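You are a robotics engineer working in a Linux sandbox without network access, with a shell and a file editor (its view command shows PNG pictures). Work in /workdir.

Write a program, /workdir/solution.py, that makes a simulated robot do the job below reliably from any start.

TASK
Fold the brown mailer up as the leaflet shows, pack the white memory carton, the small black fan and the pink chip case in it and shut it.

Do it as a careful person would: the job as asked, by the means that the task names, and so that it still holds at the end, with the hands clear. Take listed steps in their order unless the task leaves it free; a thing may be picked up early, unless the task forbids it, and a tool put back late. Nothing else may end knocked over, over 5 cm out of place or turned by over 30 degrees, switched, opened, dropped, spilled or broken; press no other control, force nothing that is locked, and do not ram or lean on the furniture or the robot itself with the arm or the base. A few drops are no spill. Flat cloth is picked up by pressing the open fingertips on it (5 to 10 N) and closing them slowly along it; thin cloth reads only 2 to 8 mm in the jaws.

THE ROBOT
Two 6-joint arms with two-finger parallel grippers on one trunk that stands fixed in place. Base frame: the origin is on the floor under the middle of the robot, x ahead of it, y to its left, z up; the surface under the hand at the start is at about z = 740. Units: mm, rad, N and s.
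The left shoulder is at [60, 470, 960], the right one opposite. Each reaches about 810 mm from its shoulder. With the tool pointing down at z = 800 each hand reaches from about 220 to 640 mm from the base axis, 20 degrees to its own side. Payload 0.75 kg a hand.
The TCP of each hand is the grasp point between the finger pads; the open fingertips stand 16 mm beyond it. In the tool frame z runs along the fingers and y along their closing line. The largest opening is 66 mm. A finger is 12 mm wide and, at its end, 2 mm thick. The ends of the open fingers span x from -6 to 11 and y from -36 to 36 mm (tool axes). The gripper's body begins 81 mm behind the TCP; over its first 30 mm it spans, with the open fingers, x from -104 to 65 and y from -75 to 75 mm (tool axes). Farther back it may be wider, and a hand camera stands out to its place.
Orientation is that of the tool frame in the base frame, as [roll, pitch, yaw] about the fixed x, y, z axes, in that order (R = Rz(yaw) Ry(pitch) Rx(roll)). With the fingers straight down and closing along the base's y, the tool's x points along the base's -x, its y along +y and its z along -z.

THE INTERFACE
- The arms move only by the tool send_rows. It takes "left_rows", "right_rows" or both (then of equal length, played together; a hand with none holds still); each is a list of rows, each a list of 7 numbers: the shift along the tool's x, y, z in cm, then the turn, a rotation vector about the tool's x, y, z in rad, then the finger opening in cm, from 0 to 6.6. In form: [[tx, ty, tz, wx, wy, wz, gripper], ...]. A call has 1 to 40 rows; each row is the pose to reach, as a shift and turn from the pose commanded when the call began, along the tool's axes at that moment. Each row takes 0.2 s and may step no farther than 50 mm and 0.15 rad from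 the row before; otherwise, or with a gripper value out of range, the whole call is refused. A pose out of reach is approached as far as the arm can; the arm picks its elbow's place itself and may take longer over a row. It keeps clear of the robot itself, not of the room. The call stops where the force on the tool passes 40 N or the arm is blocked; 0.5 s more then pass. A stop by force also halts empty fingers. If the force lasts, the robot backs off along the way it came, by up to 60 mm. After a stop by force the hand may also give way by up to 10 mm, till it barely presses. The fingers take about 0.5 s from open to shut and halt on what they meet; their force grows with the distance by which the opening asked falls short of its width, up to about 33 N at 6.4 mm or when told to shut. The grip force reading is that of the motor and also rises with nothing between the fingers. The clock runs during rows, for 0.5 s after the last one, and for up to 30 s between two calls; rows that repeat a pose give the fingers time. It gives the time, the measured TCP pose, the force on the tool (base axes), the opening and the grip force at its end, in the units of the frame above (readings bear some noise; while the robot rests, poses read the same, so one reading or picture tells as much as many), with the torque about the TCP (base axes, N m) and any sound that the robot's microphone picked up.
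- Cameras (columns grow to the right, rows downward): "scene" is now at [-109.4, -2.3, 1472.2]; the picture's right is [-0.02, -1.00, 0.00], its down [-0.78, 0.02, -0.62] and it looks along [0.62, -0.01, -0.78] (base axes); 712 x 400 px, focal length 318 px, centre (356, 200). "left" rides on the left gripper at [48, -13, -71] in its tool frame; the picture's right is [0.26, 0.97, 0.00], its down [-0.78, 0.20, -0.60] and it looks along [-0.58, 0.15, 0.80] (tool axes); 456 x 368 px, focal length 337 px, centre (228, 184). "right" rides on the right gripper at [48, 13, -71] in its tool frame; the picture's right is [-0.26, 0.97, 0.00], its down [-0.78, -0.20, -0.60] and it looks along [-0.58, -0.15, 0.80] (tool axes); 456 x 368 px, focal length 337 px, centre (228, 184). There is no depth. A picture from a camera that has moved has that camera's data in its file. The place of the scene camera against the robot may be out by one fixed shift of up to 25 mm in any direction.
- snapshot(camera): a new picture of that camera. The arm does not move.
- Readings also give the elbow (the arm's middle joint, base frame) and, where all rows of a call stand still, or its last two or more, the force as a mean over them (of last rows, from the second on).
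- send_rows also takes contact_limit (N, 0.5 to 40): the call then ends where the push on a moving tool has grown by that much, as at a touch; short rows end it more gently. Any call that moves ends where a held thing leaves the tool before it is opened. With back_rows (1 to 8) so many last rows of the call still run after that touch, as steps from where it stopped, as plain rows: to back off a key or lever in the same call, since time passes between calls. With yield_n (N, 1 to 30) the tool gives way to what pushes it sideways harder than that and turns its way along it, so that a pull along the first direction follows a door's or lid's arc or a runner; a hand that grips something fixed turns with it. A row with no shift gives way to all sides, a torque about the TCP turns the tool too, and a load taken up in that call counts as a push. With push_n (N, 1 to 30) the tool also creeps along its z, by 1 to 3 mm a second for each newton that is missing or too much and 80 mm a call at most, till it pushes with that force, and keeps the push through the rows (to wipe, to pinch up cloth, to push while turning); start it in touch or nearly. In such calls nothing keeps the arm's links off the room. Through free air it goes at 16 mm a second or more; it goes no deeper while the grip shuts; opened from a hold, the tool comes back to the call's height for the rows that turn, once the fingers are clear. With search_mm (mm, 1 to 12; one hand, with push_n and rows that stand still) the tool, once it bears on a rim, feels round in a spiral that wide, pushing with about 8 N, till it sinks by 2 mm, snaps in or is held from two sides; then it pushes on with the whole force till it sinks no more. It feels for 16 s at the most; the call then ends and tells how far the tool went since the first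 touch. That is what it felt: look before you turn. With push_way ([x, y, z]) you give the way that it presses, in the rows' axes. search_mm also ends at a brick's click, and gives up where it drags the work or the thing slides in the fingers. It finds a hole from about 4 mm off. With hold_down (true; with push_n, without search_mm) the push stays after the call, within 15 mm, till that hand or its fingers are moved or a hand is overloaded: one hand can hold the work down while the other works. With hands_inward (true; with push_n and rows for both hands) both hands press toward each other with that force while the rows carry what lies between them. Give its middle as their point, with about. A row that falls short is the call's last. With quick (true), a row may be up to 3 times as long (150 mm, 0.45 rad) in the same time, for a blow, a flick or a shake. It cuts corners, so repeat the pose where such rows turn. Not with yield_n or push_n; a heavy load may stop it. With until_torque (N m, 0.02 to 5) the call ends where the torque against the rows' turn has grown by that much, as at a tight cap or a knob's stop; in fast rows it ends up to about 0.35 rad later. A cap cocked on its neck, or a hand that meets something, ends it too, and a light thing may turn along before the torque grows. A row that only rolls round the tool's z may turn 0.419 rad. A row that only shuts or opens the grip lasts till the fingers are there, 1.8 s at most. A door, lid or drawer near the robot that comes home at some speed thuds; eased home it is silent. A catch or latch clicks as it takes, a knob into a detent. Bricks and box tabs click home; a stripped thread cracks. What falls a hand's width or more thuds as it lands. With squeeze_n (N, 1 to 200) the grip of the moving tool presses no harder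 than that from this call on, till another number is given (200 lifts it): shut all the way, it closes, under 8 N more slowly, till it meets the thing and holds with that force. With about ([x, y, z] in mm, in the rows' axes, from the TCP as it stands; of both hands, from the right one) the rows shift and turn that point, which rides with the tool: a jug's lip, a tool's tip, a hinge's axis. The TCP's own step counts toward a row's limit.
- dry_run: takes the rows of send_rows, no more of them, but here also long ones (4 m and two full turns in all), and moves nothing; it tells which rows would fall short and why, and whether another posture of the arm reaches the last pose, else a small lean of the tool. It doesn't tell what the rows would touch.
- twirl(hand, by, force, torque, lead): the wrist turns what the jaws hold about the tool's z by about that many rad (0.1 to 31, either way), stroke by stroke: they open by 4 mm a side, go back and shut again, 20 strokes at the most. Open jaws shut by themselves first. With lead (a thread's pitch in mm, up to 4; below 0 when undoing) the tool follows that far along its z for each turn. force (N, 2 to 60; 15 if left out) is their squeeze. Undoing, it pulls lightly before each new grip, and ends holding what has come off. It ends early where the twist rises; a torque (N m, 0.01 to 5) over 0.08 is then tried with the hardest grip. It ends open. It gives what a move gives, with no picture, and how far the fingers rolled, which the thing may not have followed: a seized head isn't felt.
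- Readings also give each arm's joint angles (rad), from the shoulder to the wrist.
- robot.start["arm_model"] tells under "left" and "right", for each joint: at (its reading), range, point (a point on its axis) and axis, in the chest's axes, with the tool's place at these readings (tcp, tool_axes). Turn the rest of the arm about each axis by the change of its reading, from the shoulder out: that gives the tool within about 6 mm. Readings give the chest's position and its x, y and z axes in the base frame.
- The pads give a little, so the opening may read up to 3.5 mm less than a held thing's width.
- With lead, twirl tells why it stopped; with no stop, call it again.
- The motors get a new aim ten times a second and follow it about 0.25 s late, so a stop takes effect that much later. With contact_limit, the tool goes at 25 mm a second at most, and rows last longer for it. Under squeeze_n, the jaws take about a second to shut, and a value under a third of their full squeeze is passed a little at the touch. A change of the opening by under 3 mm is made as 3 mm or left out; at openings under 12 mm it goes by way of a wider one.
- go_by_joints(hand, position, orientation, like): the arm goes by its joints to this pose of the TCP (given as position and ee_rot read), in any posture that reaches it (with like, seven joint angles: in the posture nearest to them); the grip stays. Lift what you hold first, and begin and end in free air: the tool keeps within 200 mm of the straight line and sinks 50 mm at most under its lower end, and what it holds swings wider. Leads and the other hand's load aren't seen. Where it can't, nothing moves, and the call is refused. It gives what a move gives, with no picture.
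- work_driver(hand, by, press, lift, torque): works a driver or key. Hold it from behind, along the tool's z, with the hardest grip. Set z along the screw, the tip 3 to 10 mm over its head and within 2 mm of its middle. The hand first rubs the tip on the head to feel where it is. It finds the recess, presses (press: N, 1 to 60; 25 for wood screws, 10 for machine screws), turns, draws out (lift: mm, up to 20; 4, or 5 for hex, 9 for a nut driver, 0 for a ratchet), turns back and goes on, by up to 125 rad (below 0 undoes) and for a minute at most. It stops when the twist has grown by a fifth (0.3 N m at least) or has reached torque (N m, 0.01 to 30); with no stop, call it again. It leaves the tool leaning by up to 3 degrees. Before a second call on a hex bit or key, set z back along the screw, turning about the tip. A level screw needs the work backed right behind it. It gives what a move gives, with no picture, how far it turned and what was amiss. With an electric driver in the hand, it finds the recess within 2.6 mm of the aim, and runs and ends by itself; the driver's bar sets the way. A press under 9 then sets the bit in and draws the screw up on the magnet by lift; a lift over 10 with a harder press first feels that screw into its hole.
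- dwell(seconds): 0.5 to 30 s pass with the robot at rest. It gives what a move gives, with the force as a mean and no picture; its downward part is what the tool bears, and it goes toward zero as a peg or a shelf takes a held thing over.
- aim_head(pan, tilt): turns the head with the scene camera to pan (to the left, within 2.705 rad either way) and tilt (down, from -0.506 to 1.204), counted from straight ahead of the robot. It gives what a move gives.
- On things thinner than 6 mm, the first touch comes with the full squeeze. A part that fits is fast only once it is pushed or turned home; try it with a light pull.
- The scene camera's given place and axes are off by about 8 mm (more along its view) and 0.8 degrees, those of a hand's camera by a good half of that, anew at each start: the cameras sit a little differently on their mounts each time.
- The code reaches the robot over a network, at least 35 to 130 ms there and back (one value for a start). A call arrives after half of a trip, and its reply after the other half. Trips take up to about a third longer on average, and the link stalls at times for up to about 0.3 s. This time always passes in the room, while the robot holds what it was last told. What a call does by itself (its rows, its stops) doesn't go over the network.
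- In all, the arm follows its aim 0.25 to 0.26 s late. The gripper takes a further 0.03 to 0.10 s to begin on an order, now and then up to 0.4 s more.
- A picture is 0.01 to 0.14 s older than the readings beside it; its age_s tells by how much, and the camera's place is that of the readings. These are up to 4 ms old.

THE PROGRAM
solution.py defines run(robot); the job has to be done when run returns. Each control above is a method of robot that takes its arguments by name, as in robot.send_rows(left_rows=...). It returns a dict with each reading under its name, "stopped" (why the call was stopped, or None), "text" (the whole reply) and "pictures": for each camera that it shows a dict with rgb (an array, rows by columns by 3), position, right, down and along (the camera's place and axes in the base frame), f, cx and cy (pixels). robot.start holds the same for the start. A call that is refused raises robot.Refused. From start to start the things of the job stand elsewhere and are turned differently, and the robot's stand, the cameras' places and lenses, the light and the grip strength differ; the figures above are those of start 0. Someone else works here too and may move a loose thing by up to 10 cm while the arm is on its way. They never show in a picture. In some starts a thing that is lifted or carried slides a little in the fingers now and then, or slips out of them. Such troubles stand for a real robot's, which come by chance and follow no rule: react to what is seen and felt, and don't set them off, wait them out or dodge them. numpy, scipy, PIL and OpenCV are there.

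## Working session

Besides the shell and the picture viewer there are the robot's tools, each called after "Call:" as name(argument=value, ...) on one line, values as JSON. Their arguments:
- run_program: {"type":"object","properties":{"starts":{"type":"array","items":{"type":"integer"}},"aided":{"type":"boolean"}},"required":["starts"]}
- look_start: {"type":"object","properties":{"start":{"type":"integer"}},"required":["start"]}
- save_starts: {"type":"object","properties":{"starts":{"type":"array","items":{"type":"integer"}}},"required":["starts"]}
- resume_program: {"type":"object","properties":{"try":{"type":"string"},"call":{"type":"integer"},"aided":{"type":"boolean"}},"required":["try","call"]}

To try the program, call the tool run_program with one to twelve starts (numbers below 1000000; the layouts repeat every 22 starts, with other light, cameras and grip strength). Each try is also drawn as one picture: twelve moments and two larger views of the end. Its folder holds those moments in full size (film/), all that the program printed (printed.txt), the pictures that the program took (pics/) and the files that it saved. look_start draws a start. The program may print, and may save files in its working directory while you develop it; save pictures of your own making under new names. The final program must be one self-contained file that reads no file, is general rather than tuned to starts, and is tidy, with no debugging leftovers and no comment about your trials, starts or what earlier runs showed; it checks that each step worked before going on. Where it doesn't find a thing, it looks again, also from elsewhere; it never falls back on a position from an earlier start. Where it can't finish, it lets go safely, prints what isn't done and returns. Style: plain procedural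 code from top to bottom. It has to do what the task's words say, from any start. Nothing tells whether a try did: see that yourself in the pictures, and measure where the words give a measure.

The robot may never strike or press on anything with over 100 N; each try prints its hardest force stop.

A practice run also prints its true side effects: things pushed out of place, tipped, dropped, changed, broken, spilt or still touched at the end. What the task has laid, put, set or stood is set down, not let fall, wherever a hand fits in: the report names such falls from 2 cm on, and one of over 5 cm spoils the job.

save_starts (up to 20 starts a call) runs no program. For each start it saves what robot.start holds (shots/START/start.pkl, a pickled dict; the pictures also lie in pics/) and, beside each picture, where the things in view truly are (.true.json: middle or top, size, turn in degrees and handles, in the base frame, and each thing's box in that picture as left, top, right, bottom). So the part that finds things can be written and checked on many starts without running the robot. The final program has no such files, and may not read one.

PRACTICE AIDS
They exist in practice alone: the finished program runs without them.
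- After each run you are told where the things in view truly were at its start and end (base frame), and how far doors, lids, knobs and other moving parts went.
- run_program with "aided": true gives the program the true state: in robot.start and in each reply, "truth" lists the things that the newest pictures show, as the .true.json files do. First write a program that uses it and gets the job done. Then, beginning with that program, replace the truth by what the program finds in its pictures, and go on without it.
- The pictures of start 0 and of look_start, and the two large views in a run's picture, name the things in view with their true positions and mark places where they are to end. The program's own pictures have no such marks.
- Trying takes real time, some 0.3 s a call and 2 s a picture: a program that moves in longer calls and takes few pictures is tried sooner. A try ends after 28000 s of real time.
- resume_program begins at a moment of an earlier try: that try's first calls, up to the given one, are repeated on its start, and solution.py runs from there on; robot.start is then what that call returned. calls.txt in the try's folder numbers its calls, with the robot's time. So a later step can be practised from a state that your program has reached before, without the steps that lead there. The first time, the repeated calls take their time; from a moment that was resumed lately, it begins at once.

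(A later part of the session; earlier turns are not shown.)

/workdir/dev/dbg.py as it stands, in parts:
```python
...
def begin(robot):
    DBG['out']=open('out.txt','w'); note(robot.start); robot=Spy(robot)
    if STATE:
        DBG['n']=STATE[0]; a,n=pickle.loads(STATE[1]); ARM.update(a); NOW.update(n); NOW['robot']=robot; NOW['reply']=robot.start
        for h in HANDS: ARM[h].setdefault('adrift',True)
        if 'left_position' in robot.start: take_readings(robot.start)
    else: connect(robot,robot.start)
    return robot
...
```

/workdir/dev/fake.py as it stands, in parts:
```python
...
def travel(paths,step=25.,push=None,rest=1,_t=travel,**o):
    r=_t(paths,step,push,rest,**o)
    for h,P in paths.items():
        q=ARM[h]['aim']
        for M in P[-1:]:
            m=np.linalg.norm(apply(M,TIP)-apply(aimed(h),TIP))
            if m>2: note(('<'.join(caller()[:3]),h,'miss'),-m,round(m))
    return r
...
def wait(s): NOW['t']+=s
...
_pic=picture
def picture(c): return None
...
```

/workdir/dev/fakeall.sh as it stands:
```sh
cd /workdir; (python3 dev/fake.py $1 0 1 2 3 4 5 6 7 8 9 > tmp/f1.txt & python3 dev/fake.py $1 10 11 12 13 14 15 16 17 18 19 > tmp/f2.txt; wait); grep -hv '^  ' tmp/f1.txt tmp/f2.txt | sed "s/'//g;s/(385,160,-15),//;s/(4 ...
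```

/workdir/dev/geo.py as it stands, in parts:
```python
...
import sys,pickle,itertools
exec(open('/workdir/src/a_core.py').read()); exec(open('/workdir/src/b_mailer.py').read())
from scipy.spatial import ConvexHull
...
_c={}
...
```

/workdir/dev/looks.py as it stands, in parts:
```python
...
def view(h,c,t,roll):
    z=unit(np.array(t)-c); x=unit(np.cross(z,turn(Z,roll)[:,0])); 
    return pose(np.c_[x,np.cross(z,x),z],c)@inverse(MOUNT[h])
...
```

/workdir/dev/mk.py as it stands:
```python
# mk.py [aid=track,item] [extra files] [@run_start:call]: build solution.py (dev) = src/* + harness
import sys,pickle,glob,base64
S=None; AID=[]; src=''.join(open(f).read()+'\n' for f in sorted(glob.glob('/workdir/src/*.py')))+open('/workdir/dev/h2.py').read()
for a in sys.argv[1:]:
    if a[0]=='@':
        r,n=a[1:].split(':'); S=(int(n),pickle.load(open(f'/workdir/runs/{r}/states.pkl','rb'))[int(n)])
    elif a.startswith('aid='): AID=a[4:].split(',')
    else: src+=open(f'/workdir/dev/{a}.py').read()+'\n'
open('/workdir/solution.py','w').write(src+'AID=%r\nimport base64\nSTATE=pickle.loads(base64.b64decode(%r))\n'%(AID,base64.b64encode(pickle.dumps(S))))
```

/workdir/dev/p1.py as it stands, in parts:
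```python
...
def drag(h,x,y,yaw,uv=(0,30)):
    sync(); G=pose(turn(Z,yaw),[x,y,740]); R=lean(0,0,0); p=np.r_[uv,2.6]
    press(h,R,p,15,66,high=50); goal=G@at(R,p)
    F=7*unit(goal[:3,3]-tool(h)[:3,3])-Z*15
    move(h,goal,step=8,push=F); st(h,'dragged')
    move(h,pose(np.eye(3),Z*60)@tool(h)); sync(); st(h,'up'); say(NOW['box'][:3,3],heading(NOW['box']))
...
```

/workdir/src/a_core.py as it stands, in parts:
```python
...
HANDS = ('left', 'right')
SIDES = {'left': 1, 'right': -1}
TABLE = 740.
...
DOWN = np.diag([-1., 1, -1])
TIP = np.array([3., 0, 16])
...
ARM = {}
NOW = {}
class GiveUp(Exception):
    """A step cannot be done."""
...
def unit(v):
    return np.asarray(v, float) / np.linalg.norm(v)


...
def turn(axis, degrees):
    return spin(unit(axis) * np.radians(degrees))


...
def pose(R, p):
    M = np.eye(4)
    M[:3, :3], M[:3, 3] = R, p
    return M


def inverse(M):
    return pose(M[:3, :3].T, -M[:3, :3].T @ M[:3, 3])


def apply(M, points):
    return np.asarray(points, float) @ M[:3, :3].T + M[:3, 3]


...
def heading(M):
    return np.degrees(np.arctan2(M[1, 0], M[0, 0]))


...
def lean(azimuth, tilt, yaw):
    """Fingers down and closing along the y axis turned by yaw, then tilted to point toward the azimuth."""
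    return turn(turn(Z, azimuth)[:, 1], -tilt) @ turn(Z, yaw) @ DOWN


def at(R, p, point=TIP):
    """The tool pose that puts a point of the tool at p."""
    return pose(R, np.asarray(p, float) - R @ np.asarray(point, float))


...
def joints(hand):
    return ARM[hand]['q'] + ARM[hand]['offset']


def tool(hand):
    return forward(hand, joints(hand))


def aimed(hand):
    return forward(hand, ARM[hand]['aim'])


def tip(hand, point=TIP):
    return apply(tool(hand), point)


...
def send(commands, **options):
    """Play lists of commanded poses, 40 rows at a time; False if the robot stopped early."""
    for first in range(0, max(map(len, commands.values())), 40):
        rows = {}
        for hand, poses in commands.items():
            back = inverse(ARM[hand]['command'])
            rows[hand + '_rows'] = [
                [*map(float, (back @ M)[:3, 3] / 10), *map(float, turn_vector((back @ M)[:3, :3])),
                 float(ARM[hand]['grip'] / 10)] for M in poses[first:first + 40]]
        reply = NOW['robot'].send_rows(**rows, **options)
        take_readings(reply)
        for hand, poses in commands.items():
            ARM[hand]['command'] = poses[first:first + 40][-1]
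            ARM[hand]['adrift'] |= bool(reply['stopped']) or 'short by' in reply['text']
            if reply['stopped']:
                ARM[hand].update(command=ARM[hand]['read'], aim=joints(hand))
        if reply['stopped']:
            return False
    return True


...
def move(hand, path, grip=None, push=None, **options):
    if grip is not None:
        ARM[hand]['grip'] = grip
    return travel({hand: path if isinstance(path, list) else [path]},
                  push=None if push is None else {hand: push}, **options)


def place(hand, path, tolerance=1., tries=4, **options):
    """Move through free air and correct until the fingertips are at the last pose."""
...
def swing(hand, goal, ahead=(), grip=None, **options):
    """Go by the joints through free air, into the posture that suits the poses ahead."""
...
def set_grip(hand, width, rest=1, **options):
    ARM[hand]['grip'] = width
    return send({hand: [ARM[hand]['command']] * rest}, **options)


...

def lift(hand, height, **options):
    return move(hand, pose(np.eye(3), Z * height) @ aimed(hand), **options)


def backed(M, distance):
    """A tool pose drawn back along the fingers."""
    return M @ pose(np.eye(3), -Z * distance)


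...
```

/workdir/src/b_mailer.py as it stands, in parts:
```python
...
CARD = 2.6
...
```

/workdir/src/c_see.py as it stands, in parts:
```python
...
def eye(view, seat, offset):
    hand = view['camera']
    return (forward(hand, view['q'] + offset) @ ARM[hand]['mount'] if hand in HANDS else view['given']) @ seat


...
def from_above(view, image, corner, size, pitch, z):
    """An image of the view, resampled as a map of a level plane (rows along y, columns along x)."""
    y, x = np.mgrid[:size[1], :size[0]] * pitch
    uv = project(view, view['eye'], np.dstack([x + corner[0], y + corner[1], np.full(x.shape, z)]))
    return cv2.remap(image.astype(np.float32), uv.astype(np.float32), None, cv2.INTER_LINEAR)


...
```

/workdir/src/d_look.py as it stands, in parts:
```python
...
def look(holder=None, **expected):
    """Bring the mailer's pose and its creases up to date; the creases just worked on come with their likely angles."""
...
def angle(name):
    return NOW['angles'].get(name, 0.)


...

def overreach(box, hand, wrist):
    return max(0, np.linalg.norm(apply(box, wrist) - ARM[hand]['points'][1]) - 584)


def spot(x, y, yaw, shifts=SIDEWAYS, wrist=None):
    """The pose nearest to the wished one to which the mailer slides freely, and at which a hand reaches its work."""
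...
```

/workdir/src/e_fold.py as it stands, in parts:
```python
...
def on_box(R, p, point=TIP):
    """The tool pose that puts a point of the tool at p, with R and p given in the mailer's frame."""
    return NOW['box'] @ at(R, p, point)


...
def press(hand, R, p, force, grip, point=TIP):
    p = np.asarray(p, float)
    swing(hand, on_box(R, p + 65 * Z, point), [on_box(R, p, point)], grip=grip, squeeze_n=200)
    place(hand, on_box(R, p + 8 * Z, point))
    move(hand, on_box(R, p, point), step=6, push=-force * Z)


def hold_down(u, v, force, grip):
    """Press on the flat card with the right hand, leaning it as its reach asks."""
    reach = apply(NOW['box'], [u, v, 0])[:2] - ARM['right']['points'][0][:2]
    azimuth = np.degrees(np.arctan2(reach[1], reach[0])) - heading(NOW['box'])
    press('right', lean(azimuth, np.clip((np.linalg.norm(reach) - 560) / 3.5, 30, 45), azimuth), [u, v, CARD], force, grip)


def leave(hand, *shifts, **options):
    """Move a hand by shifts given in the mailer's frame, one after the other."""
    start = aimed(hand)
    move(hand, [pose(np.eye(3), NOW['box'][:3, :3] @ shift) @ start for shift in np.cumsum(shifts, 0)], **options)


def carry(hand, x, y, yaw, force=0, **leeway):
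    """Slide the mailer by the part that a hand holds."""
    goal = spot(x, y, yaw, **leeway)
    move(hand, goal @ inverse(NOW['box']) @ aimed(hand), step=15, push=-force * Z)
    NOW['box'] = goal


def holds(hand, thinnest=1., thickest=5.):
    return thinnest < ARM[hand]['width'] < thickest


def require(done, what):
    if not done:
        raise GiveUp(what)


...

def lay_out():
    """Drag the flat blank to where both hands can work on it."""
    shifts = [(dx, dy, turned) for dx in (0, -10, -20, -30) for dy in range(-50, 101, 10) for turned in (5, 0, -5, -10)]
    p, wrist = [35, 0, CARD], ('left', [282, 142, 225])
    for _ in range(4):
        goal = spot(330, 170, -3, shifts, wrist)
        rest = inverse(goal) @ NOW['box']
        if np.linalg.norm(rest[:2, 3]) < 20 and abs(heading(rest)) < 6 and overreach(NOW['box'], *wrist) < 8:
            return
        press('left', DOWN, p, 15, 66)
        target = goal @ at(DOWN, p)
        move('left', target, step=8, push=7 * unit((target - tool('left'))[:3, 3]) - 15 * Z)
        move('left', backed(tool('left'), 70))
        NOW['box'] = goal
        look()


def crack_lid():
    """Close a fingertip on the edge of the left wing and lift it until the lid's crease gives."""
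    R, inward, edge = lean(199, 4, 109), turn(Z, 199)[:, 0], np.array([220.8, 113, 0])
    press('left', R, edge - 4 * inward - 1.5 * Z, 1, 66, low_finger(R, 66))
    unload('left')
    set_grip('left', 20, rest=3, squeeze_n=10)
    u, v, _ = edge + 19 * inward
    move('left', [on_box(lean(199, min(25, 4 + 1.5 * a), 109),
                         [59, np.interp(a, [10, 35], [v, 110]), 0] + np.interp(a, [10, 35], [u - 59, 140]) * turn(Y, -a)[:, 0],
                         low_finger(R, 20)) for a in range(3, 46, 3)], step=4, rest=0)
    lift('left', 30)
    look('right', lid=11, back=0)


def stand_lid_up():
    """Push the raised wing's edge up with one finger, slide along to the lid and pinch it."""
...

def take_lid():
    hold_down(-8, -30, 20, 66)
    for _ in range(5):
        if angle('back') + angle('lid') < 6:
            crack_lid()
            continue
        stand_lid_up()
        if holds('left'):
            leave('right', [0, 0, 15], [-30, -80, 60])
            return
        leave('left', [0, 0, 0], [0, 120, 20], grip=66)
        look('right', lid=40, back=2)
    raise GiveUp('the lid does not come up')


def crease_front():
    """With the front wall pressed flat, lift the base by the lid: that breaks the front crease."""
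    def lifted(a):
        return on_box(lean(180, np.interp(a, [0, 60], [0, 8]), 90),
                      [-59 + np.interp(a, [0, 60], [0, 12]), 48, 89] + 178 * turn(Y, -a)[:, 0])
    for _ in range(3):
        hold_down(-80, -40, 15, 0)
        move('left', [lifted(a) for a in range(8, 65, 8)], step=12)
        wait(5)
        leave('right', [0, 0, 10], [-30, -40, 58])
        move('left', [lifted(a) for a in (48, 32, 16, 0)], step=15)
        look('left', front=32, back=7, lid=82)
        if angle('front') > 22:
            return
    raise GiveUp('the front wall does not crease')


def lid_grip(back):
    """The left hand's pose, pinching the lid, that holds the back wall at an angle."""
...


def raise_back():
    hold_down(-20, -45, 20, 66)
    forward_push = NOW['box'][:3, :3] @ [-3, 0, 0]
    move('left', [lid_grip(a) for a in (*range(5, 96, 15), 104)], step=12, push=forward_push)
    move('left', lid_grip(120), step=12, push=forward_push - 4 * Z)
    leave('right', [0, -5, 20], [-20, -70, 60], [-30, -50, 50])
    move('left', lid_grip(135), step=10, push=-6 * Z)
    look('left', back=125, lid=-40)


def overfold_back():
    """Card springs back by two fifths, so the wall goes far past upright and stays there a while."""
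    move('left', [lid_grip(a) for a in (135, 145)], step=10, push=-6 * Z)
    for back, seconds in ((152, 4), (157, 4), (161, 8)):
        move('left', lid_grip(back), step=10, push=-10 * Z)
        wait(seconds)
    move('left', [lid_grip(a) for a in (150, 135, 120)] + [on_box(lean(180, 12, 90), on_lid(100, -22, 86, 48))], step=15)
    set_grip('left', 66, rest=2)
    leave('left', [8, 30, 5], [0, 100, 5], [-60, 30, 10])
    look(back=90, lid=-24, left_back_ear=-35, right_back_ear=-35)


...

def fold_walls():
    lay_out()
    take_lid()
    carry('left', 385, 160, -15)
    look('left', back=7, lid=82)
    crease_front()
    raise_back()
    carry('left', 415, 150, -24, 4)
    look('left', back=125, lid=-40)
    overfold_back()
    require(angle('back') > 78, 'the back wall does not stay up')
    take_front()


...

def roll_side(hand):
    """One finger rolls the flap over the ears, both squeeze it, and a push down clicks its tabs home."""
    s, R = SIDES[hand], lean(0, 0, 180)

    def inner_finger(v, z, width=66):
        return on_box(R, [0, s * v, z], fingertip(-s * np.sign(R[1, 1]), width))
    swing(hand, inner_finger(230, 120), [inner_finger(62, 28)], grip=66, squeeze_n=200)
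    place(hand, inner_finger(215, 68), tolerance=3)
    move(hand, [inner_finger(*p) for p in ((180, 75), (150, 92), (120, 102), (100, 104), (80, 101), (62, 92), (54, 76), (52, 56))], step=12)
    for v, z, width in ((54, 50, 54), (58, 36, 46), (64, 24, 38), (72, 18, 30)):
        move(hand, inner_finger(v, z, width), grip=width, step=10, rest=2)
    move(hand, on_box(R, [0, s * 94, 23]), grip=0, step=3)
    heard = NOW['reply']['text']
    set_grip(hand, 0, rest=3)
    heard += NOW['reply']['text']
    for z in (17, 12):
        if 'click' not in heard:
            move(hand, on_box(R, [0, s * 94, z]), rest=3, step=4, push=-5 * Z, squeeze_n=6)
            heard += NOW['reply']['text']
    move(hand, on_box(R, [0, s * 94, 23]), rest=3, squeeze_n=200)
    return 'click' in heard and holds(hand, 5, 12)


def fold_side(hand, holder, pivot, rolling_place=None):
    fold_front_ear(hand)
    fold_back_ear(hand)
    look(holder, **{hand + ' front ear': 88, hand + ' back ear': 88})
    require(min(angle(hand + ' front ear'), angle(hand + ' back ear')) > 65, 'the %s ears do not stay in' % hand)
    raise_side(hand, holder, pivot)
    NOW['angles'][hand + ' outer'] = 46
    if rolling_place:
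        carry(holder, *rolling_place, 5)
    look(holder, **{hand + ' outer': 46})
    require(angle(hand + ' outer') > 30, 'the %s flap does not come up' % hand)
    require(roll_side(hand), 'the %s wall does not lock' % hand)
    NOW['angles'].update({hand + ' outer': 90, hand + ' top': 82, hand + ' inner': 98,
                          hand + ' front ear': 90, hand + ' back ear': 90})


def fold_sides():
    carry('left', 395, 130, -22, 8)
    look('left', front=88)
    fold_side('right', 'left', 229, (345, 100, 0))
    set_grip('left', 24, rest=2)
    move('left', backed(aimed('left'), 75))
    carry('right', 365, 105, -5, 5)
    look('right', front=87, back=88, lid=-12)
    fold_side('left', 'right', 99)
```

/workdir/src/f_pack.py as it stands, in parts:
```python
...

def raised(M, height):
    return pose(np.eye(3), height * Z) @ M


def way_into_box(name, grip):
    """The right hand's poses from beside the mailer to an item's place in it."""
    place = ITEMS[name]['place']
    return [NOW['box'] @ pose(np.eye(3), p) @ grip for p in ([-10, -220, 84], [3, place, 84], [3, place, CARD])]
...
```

```bash
cd /workdir && python3 - <<'E'
import re
def sub(f,a,b):
    s=open(f).read(); assert s.count(a)==1,(f,a,s.count(a)); open(f,'w').write(s.replace(a,b))
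f='src/a_core.py'
sub(f,'''        for hand, poses in commands.items():
            ARM[hand]['command'] = poses[first:first + 40][-1]
            ARM[hand]['adrift'] |= bool(reply['stopped']) or 'short by' in reply['text']
            if reply['stopped']:
                ARM[hand].update(command=ARM[hand]['read'], aim=joints(hand))
        if reply['stopped']:
            return False
''','''        for hand, poses in commands.items():
            ARM[hand]['command'] = poses[first:first + 40][-1]
            ARM[hand]['adrift'] |= 'short by' in reply['text']
        if reply['stopped']:
            for hand, arm in ARM.items():
                if hand in commands or hand + ' hand' in reply['stopped']:
                    arm.update(command=arm['read'], aim=joints(hand), adrift=True)
            return False
''')
f='src/e_fold.py'
sub(f,'''def hold_down(u, v, force, grip):
    """Press on the flat card with the right hand, leaning it as its reach asks."""
    reach = apply(NOW['box'], [u, v, 0])[:2] - ARM['right']['points'][0][:2]
    azimuth = np.degrees(np.arctan2(reach[1], reach[0])) - heading(NOW['box'])
    press('right', lean(azimuth, np.clip((np.linalg.norm(reach) - 560) / 3.5, 30, 45), azimuth), [u, v, CARD], force, grip)
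''','''def hold_down(hand, u, v, force, grip, least_tilt=30, bound_for=None):
    """Press on the flat card, leaning the hand as its reach asks, here and where the mailer is bound for."""
    reach = max((apply(box, [u, v, 0])[:2] - ARM[hand]['points'][0][:2]
                 for box in (NOW['box'], bound_for) if box is not None), key=np.linalg.norm)
    azimuth = np.degrees(np.arctan2(reach[1], reach[0])) - heading(NOW['box'])
    tilt = np.clip((np.linalg.norm(reach) - 550) / 3.5, least_tilt, 45)
    press(hand, lean(azimuth, tilt, azimuth), [u, v, CARD + tilt / 9], force, grip)
''')
sub(f,'''    place(hand, on_box(R, p + 8 * Z, point))''','''    place(hand, on_box(R, p + 9 * Z, point), tolerance=1.5)''')
sub(f,'''    p, wrist = [35, 0, CARD], ('left', [282, 142, 225])
    for _ in range(4):
        goal = spot(330, 170, -3, shifts, wrist)
        rest = inverse(goal) @ NOW['box']
        if np.linalg.norm(rest[:2, 3]) < 20 and abs(heading(rest)) < 6 and overreach(NOW['box'], *wrist) < 8:
            return
        press('left', DOWN, p, 15, 66)
        target = goal @ at(DOWN, p)
        move('left', target, step=8, push=7 * unit((target - tool('left'))[:3, 3]) - 15 * Z)
        move('left', backed(tool('left'), 70))
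        NOW['box'] = goal
        look()
''','''    wrist = ('left', [282, 142, 225])
    for _ in range(4):
        goal = spot(330, 170, -3, shifts, wrist)
        rest = inverse(NOW['box']) @ goal
        if np.linalg.norm(rest[:2, 3]) < 20 and abs(heading(rest)) < 6 and overreach(NOW['box'], *wrist) < 8:
            return
        for hand in HANDS:
            hold_down(hand, 35, 135 * SIDES[hand], 10, 0, 0, goal)
        stages = [NOW['box'] @ pose(turn(Z, heading(rest) * share), rest[:3, 3] * share) for share in (.25, .5, .75, 1)]
        paths = {hand: [at(aimed(hand)[:3, :3], apply(box @ inverse(NOW['box']) @ aimed(hand), TIP)) for box in stages]
                 for hand in HANDS}
        travel(paths, step=8, push={hand: 5 * unit((paths[hand][-1] - aimed(hand))[:3, 3] + Z) - 10 * Z for hand in HANDS})
        travel({hand: [raised(tool(hand), 70)] for hand in HANDS})
        NOW['box'] = goal
        look()
''')
sub(f,'''    R, inward, edge = lean(199, 4, 109), turn(Z, 199)[:, 0], np.array([220.8, 113, 0])
''','''    R, inward, edge = lean(199, 4, 109), turn(Z, 199)[:, 0], np.array([220.8, 113, 0])
    hold_down('right', 0, -30, 17, 66)
''')
sub(f,'''    lift('left', 30)
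    look('right', lid=11, back=0)
''','''    lift('left', 30)
    look('right', lid=14, back=0)
''')
sub(f,'''    hold_down(-8, -30, 20, 66)
    for _ in range(5):
        if angle('back') + angle('lid') < 6:
            crack_lid()
            continue
        stand_lid_up()
        if holds('left'):
            leave('right', [0, 0, 15], [-30, -80, 60])
            return
        leave('left', [0, 0, 0], [0, 120, 20], grip=66)
        look('right', lid=40, back=2)
    raise GiveUp('the lid does not come up')
''','''    for _ in range(5):
        if angle('back') + angle('lid') < 6:
            lay_out()
            crack_lid()
        else:
            hold_down('right', 0, -30, 17, 66)
        if angle('back') + angle('lid') >= 6:
            stand_lid_up()
        leave('right', [0, 0, 15], [-30, -80, 60])
        if holds('left'):
            return
        leave('left', [0, 0, 0], [0, 120, 20], grip=66)
        look(lid=angle('lid') / 2, back=0)
    raise GiveUp('the lid does not come up')
''')
sub(f,"hold_down(-80, -40, 15, 0)","hold_down('right', -80, -40, 14, 0)")
sub(f,"hold_down(-20, -45, 20, 66)","hold_down('right', -20, -45, 17, 66)")
sub(f,'''    for back, seconds in ((152, 4), (157, 4), (161, 8)):
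        move('left', lid_grip(back), step=10, push=-10 * Z)
        wait(seconds)
''','''    for back in (152, 157, 161, 163, 163, 164, 164, 165, 165):
        move('left', lid_grip(back), step=10, push=-(back - 150.) * Z)
        wait(5)
        if tip('left')[2] < apply(lid_grip(156), TIP)[2]:
            break
    wait(6)
''')
sub(f,'''    lay_out()
    take_lid()
    carry('left', 385, 160, -15)
''','''    take_lid()
    carry('left', 420, 170, -15)
''')
sub(f,'''def roll_side(hand):''','''def right_back_wall(hand):
    """Pull the back wall upright by its ear, which would else stand in the way of the rolled flap."""
    R, v = lean(0, 20, 180), 95 * SIDES[hand]
    swing(hand, on_box(R, [-5, v, 140]), [on_box(R, [18, v, 20])], grip=40, squeeze_n=200)
    place(hand, [on_box(R, [12, v, 76]), on_box(R, [28, v, 32])], tolerance=2, tries=2)
    set_grip(hand, 0, rest=3)
    set_grip(hand, 0, squeeze_n=6)
    move(hand, on_box(R, [19, v, 22]), step=4, push=-4 * Z, rest=3)
    set_grip(hand, 40, rest=2, squeeze_n=200)
    move(hand, on_box(R, [-5, v, 140]))


def roll_side(hand):''')
sub(f,'''    require(roll_side(hand),''','''    if rolling_place:
        right_back_wall(hand)
    require(roll_side(hand),''')
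sub(f,"(345, 100, 0)","(355, 92, 0)")
# raised -> core
sub('src/f_pack.py','''def raised(M, height):
    return pose(np.eye(3), height * Z) @ M


''','')
sub('src/a_core.py','''def lift(hand, height, **options):
    return move(hand, pose(np.eye(3), Z * height) @ aimed(hand), **options)
''','''def raised(M, height):
    return pose(np.eye(3), height * Z) @ M


def lift(hand, height, **options):
    return move(hand, raised(aimed(hand), height), **options)
''')
E
cat dev/fake.py | head -75; time bash dev/fakeall.sh
```

```text
# offline: play the choreography on a perfect robot; report reach, clearance
import sys,glob,json,time
exec(open('/workdir/dev/geo.py').read())
_track=track
for f in sorted(glob.glob('/workdir/src/[c-g]_*.py')): exec(open(f).read())
FULL='-f' in sys.argv
def caller():
    f=sys._getframe(2); n=[]
    while f and f.f_code.co_name!='<module>':
        if f.f_code.co_name not in('travel','move','place','lift','leave','send'): n.append(f.f_code.co_name)
        f=f.f_back
    return n
def lead(*a): return np.zeros(6)
SEEN={}
def note(k,v,txt):
    if k not in SEEN or v<SEEN[k][0]: SEEN[k]=(v,txt)
def send(commands,**o):
    c=caller(); where='<'.join(c[:3]); n=max(map(len,commands.values())); NOW['t']+=.2*n+.6
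    for h,P in commands.items():
        arm=ARM[h]; q=arm['q']; g='left' if h=='right' else 'right'; lo,hi=arm['range'].T
        for i,M in enumerate(P):
            q0=q; q,m=solve(h,M,q)
            if np.abs(q-q0).max()>.35: note((where,h,'jump'),-np.abs(q-q0).max(),'%.2f q5 %.2f'%(np.abs(q-q0).max(),q[4]))
            mg=np.minimum(q-lo,hi-q)
            if mg.min()<.035: note((where,h,'limit'),mg.min(),'q%d'%(mg.argmin()+1))
            if i%2 and i<len(P)-1: continue
            w=round(arm['grip']/10)*10; r,z=vs_room(h,M,w)
            if r<15: note((where,h,'plate'),r,r)
            if z<30: note((where,h,'table'),z,z)
            if np.linalg.norm(M[:3,3]-tool(g)[:3,3])<330 and FULL:
                a,b=(M,w),(tool(g),round(ARM[g]['grip']/10)*10); hh=vs_hand(*a,*b) if h=='left' else vs_hand(*b,*a)
                if hh[0]<18: note((where,h,'hand'),hh[0],hh)
            if FULL and (c[0]=='swing' or 'let_go' in c[0] or c[0] in('pack','make_room','take_wall')) and M[2,3]<1100:
                for d,k,p in vs_box(h,inverse(NOW['box'])@M,w,NOW['angles'],15 if c[0]=='swing' else 4): note((where,h,p),d,(d,k))
        if np.abs(q-arm['aim']).max()>.1 and len(P)>3: note((where,h,'branch'),-1,(q-arm['aim']).round(2))
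        arm.update(q=arm['aim'].copy(),command=P[-1],width=arm['grip'])
    return True
def travel(paths,step=25.,push=None,rest=1,_t=travel,**o):
    r=_t(paths,step,push,rest,**o)
    for h,P in paths.items():
        q=ARM[h]['aim']
        for M in P[-1:]:
            m=np.linalg.norm(apply(M,TIP)-apply(aimed(h),TIP))
            if m>2: note(('<'.join(caller()[:3]),h,'miss'),-m,round(m))
    return r
def anchor(h): pass
def wait(s): NOW['t']+=s
def holds(*a): return True
def unload(h): pass
def track(v,d): pass
_pic=picture
def picture(c): return None
def chart_obstacles(v,_c=chart_obstacles): pass
def calibrate(): stand_back()
def match_item(v,name,near,reach):
    t=[t for t in TH if name in t['name']][0]; return pose(turn(Z,t['yaw']),[*t['centre'][:2],748]),1
def carry(h,*a,_c=carry,**k): _c(h,*a,**k); POSES.append((*NOW['box'][:2,3].round().astype(int).tolist(),round(heading(NOW['box']))))
def take_lid(_c=take_lid): POSES.append((*NOW['box'][:2,3].round().astype(int).tolist(),round(heading(NOW['box'])))); _c()
def choose_grip(name,item,_c=choose_grip):
    t,g=_c(name,item); M=item@pose(turn(Z,t),np.zeros(3)); m=posture_for('right',[raised(M@g,80),M@g])[1]+posture_for('right',way_into_box(name,g))[1]; POSES.append((name[0],round(np.degrees(np.arccos(-g[2,2]))),round(m))); return t,g
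class R0:
    def snapshot(s,camera): return S
for n in [int(a) for a in sys.argv[1:] if a[0]!='-']:
    S=pickle.load(open(f'/workdir/shots/{n}/start.pkl','rb')); NOW.clear(); connect(R0(),S); SEEN.clear(); POSES=[]
    TH=json.load(open(sorted(glob.glob(f'/workdir/shots/{n}/pics/*scene*.true.json'))[0]))['things']
    m=[t for t in TH if t['name']=='brown mailer'][0]; NOW['box']=BOX(*m['centre'][:2],wrapped(m['yaw']+90)); NOW['t']=0; NOW['angles']={}; NOW['reply']=dict(text='click')
    chart_obstacles.__defaults__[0](_pic('scene'))
    try: do_job()
    except GiveUp as e:
        import traceback; print('GIVEUP',e,[f.name for f in traceback.extract_tb(sys.exc_info()[2])][2:])
    print(n,'t',round(NOW['t']),str(POSES).replace(' ',''))
    for k,(v,t) in SEEN.items(): print('   ',*k,t)
GIVEUP a place is out of reach of the left hand [fold_walls, raise_back, move, travel, travel]
0 t 121 [(340,214,-22),(420,190,-15)]
GIVEUP a place is out of reach of the left hand [fold_walls, raise_back, move, travel, travel]
1 t 120 [(334,189,28),(420,170,-15)]
GIVEUP a place is out of reach of the left hand [fold_walls, raise_back, move, travel, travel]
2 t 121 [(384,177,16),(420,170,-15)]
GIVEUP a place is out of reach of the left hand [fold_walls, raise_back, move, travel, travel]
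3 t 120 [(407,193,0),(420,170,-15)]
GIVEUP a place is out of reach of the left hand [fold_walls, raise_back, move, travel, travel]
4 t 120 [(405,150,20),(420,170,-15)]
GIVEUP a place is out of reach of the left hand [fold_walls, raise_back, move, travel, travel]
5 t 120 [(324,231,-6),(420,170,-15)]
GIVEUP a place is out of reach of the left hand [fold_walls, raise_back, move, travel, travel]
6 t 120 [(341,49,13),(420,170,-15)]
GIVEUP a place is out of reach of the left hand [fold_walls, raise_back, move, travel, travel]
7 t 123 [(281,207,27),(420,170,-15)]
GIVEUP a place is out of reach of the left hand [fold_walls, raise_back, move, travel, travel]
8 t 121 [(317,221,12),(420,170,-15)]
GIVEUP a place is out of reach of the right hand [fold_walls, crease_front, hold_down, press, swing]
9 t 95 [(295,278,3),(420,240,-15)]
GIVEUP a place is out of reach of the left hand [fold_walls, raise_back, move, travel, travel]
10 t 121 [(273,107,-18),(420,170,-15)]
GIVEUP a place is out of reach of the left hand [fold_walls, raise_back, move, travel, travel]
11 t 119 [(316,181,14),(420,170,-15)]
GIVEUP a place is out of reach of the left hand [fold_walls, raise_back, move, travel, travel]
12 t 119 [(299,90,21),(420,170,-15)]
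GIVEUP a place is out of reach of the left hand [fold_walls, raise_back, move, travel, travel]
13 t 121 [(282,190,-22),(420,200,-15)]
GIVEUP a place is out of reach of the left hand [fold_walls, raise_back, move, travel, travel]
14 t 120 [(400,173,2),(420,170,-15)]
GIVEUP a place is out of reach of the left hand [fold_walls, raise_back, move, travel, travel]
15 t 119 [(298,75,8),(420,170,-15)]
GIVEUP a place is out of reach of the left hand [fold_walls, raise_back, move, travel, travel]
16 t 124 [(373,243,19),(420,220,-15)]
GIVEUP a place is out of reach of the left hand [fold_walls, raise_back, move, travel, travel]
17 t 122 [(273,163,25),(420,170,-15)]
GIVEUP a place is out of reach of the left hand [fold_walls, raise_back, move, travel, travel]
18 t 121 [(409,205,2),(420,200,-15)]
GIVEUP a place is out of reach of the left hand [fold_walls, raise_back, move, travel, travel]
19 t 121 [(248,62,-12),(420,200,-15)]
crease_front<fold_walls<do_job right table 4:  29 29 29 29
lay_out<take_lid<take_lid left plate 2:  14 11
lay_out<take_lid<take_lid right plate 3:  4 6 4
lay_out<take_lid<take_lid right table 1:  19
press<hold_down<crack_lid right table 2:  21 19
press<hold_down<crease_front right table 5:  23 19 19 19 19
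press<hold_down<lay_out left plate 2:  6 3
press<hold_down<lay_out right plate 3:  -1 -1 4
press<hold_down<lay_out right table 1:  19
press<hold_down<raise_back right limit 1:  q2
press<hold_down<raise_back right miss 1:  5
press<hold_down<raise_back right table 19:  21 29 29 29 29 29 29
real	0m13.992s
user	0m27.015s
sys	0m0.335s
```

```bash
cd /workdir && cat > tmp/ed.py <<'E'
def sub(f,a,b):
    f='/workdir/'+f
    s=open(f).read(); assert s.count(a)==1,(f,a,s.count(a)); open(f,'w').write(s.replace(a,b))
E
python3 - <<'E'
exec(open('/workdir/tmp/ed.py').read())
f='src/e_fold.py'
sub(f,'''            hold_down(hand, 35, 135 * SIDES[hand], 10, 0, 0, goal)
''','''            v = 122 * SIDES[hand]
            hold_down(hand, 35 if apply(NOW['box'], [35, v, 0])[0] > 300 else 88, v, 10, 0, 0, goal)
''')
sub(f,'''    carry('left', 420, 170, -15)
    look('left', back=7, lid=82)
    crease_front()
''','''    carry('left', max(388, NOW['edge'] + 130), 160, -15)
    look('left', back=7, lid=82)
    crease_front()
    if NOW['box'][0, 3] > 388:
        carry('left', 378, 160, -15)
        look('left', back=7, lid=82)
''')
sub('src/d_look.py','''def overreach(''','''def near_edge(scene):
    """How far ahead of the robot the table is seen to begin."""
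    lit = from_above(scene, scene['bright'], (150, -150), (120, 130), 3, TABLE).mean(0)
    return 150 + 3 * np.argmax(lit > .6)


def overreach(''')
sub('src/g_shut.py',"""    look()
    fold_walls()""","""    NOW['edge'] = near_edge(picture('scene'))
    look()
    fold_walls()""")
sub('dev/fake.py',"def picture(c): return None","def picture(c): return None\ndef near_edge(v,_n=near_edge):\n    e=_n(_pic('scene')); POSES.append(int(e)); return e")
sub('dev/fake.py',"""def take_lid(_c=take_lid): POSES.append((*NOW['box'][:2,3].round().astype(int).tolist(),round(heading(NOW['box'])))); _c()""","""def crack_lid(_c=crack_lid): POSES.append((*NOW['box'][:2,3].round().astype(int).tolist(),round(heading(NOW['box'])))); _c()""")
E
sed -i 's/s\/(385,160,-15),\/\//s\/(388,160,-15),\/\//; s/s\/(345,100,0),\/\//s\/(355,92,0),\/\//' dev/fakeall.sh; time bash dev/fakeall.sh -f
```

```text
0 t 675 [240,(330,180,-3),(388,190,-15),(415,180,-24),(395,180,-22),(355,65,35),(m,23,3),(f,18,4),(c,23,3)]
GIVEUP a place is out of reach of the left hand [fold_walls, raise_back, move, travel, travel]
1 t 121 [243,(330,180,-3),(388,160,-15)]
GIVEUP a place is out of reach of the left hand [fold_walls, raise_back, move, travel, travel]
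2 t 120 [240,(330,180,-3),(388,160,-15)]
GIVEUP a place is out of reach of the left hand [fold_walls, raise_back, move, travel, travel]
3 t 120 [240,(330,180,-3),(388,160,-15)]
GIVEUP a place is out of reach of the left hand [fold_walls, raise_back, move, travel, travel]
4 t 121 [246,(330,180,-3),(388,160,-15)]
GIVEUP a place is out of reach of the left hand [fold_walls, raise_back, move, travel, travel]
5 t 120 [243,(330,180,-3),(388,160,-15)]
GIVEUP a place is out of reach of the left hand [fold_walls, raise_back, move, travel, travel]
6 t 120 [246,(330,180,-3),(388,160,-15)]
7 t 680 [240,(330,180,-3),(355,65,35),(m,23,3),(f,18,4),(c,23,3)]
GIVEUP a place is out of reach of the left hand [fold_walls, raise_back, move, travel, travel]
8 t 121 [240,(330,180,-3),(388,160,-15)]
9 t 674 [246,(330,210,-3),(388,220,-15),(415,210,-24),(395,210,-22),(355,132,0),(365,115,-5),(345,89,35),(m,23,0),(f,23,0),(c,23,0),(360,115,-5),(402,130,0)]
GIVEUP a place is out of reach of the left hand [fold_walls, raise_back, move, travel, travel]
10 t 122 [243,(330,180,-3),(388,160,-15)]
GIVEUP a place is out of reach of the left hand [fold_walls, raise_back, move, travel, travel]
11 t 119 [240,(330,180,-3),(388,160,-15)]
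GIVEUP a place is out of reach of the left hand [fold_walls, raise_back, move, travel, travel]
12 t 119 [240,(310,120,-3),(388,160,-15)]
GIVEUP a place is out of reach of the left hand [fold_walls, raise_back, move, travel, travel]
13 t 121 [246,(330,180,-3),(388,160,-15)]
14 t 710 [291,(330,180,-3),(421,160,-15),(378,160,-15),(355,65,35),(m,23,3),(f,18,4),(c,23,3)]
GIVEUP a place is out of reach of the left hand [fold_walls, raise_back, move, travel, travel]
15 t 120 [240,(320,160,-3),(388,160,-15)]
16 t 678 [243,(330,220,-3),(388,230,-15),(415,220,-24),(395,220,-22),(355,112,0),(335,89,35),(m,18,0),(f,18,2),(c,18,0),(360,95,-5)]
GIVEUP a place is out of reach of the left hand [fold_walls, raise_back, move, travel, travel]
17 t 122 [243,(330,180,-3),(388,160,-15)]
GIVEUP a place is out of reach of the left hand [fold_walls, raise_back, move, travel, travel]
18 t 121 [246,(330,180,-3),(388,170,-15)]
GIVEUP a place is out of reach of the left hand [fold_walls, raise_back, move, travel, travel]
19 t 121 [243,(310,120,-3),(388,160,-15)]
crease_front<fold_walls<do_job right plate 3:  13 5 5
crease_front<fold_walls<do_job right table 2:  29 29
fold_back_ear<fold_side<fold_sides left table 5:  29 29 29 29 29
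fold_back_ear<fold_side<fold_sides right table 5:  23 27 19 27 18
fold_front_ear<fold_side<fold_sides right limit 1:  q2
lay_out<take_lid<fold_walls right table 2:  28 19
make_room<pack_all<do_job right base 5:  3 3 3 3 3
pack<pack_all<do_job right base 5:  3 3 3 3 3
pack<pack_all<do_job right plate 2:  5 5
pack<pack_all<do_job right right wing 1:  -4
press<hold_down<crack_lid right table 2:  21 19
press<hold_down<crease_front right plate 2:  14 14
press<hold_down<crease_front right table 3:  29 19 19
press<hold_down<lay_out right table 2:  28 19
press<hold_down<raise_back right table 3:  27 19 19
set_grip<pack<pack_all right plate 2:  5 5
swing<pick<pack right right wing 1:  13
take_front<fold_walls<do_job left jump 5:  0.66 0.58 0.47 0.58 0.46
real	1m18.634s
user	2m22.024s
sys	0m0.309s
```

```bash
cd /workdir && python3 - <<'E'
exec(open('/workdir/tmp/ed.py').read())
f='src/e_fold.py'
sub(f,'''max(388, NOW['edge'] + 130), 160''','''max(392, NOW['edge'] + 130), 160''')
sub(f,'''    if NOW['box'][0, 3] > 388:
        carry('left', 378, 160, -15)
        look('left', back=7, lid=82)
''','''    carry('left', 368, 160, -15)
    look('left', back=3, lid=86)
''')
sub('src/d_look.py','''(150, -150), (120, 130), 3, TABLE).mean(0)
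    return 150 + 3 * np.argmax(lit > .6)''','''(150, -150), (70, 130), 3, TABLE).mean(0)
    return 150 + 3 * np.flatnonzero(np.r_[0, lit] < .5)[-1]''')
E
sed -i 's/s\/(388,160,-15),\/\//s\/(392,160,-15),\/\/;s\/(368,160,-15),\/\//' dev/fakeall.sh; bash dev/fakeall.sh | cut -c1-150
```

```text
0 t 678 [240,(330,180,-3),(392,190,-15),(368,180,-15),(415,180,-24),(395,180,-22),(355,65,35),(m,23,3),(f,18,4),(c,23,3)]
1 t 679 [243,(330,180,-3),(355,65,35),(m,23,3),(f,18,4),(c,23,3)]
2 t 716 [276,(330,180,-3),(406,160,-15),(355,65,35),(m,23,3),(f,18,4),(c,23,2)]
3 t 707 [240,(330,180,-3),(355,65,35),(m,23,3),(f,18,4),(c,23,3)]
4 t 708 [246,(330,180,-3),(355,65,35),(m,23,3),(f,18,4),(c,23,3)]
5 t 698 [243,(330,180,-3),(355,65,35),(m,18,4),(f,18,4),(c,23,3)]
6 t 711 [246,(330,180,-3),(355,65,35),(m,23,3),(f,18,4),(c,23,3)]
7 t 683 [240,(330,180,-3),(355,65,35),(m,23,3),(f,18,4),(c,23,3)]
8 t 701 [240,(330,180,-3),(355,65,35),(m,23,3),(f,18,4),(c,23,3)]
9 t 676 [243,(330,210,-3),(392,220,-15),(368,210,-15),(415,210,-24),(395,210,-22),(355,132,0),(365,115,-5),(345,89,35),(m,23,0),(f,23,0),(c,23,0),(360
10 t 724 [243,(330,180,-3),(355,65,35),(m,23,3),(f,18,4),(c,23,3)]
11 t 677 [240,(330,180,-3),(355,65,35),(m,23,3),(f,18,4),(c,23,3)]
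12 t 711 [240,(310,120,-3),(355,65,35),(m,23,3),(f,18,4),(c,23,3)]
13 t 678 [243,(330,180,-3),(395,140,-22),(355,65,35),(m,23,3),(f,18,4),(c,23,3)]
14 t 710 [285,(330,180,-3),(415,160,-15),(355,65,35),(m,23,3),(f,18,4),(c,23,3)]
15 t 723 [240,(320,160,-3),(355,65,35),(m,23,3),(f,18,4),(c,23,3)]
16 t 681 [243,(330,220,-3),(392,230,-15),(368,220,-15),(415,220,-24),(395,220,-22),(355,112,0),(335,89,35),(m,18,0),(f,18,2),(c,18,0),(360,95,-5)]
17 t 717 [243,(330,180,-3),(355,65,35),(m,23,3),(f,18,4),(c,23,3)]
18 t 714 [246,(330,180,-3),(392,170,-15),(415,160,-24),(395,140,-22),(355,65,35),(m,23,3),(f,18,4),(c,23,3)]
19 t 716 [243,(310,120,-3),(415,170,-24),(355,65,35),(m,23,3),(f,18,4),(c,23,3)]
crease_front<fold_walls<do_job right plate 3:  13 7 7
crease_front<fold_walls<do_job right table 2:  29 29
fold_back_ear<fold_side<fold_sides left table 20:  29 29 29 29 29 29 29
fold_back_ear<fold_side<fold_sides right table 20:  23 27 27 27 27 27 27
fold_front_ear<fold_side<fold_sides right limit 1:  q2
lay_out<take_lid<fold_walls right table 2:  28 19
pack<pack_all<do_job right plate 3:  5 5 12
pick<pack<pack_all right plate 1:  9
press<hold_down<crack_lid right table 2:  21 19
press<hold_down<crease_front right table 3:  28 19 19
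press<hold_down<lay_out right table 2:  28 19
press<hold_down<raise_back right table 2:  23 19
set_grip<pack<pack_all right plate 2:  5 5
set_grip<pick<pack right plate 1:  9
take_front<fold_walls<do_job left jump 20:  0.66 0.58 0.58 0.58 0.58 0.58 0.58
```

```bash
cd /workdir && cat > s <<'E'
#!/bin/bash
# s RUN [tail lines]: short view of all starts of a run
for d in $(ls -d /workdir/runs/${1}*); do echo "== ${d##*/}"; grep -E "${P:-STOP|PACKED|HEARD|DONE}" $d/out.txt | sed 's/stopped in row//;s/the force on the tool passed its limit at 40 N.*/40N/;s/ar as the arm can: //' | cut -c1-${W:-130} | head -${H:-10}; tail -${2:-2} $d/out.txt | cut -c1-${W:-170}; done
E
chmod +x s
python3 dev/mk.py aid=track,item
```

```text
(no output)
```

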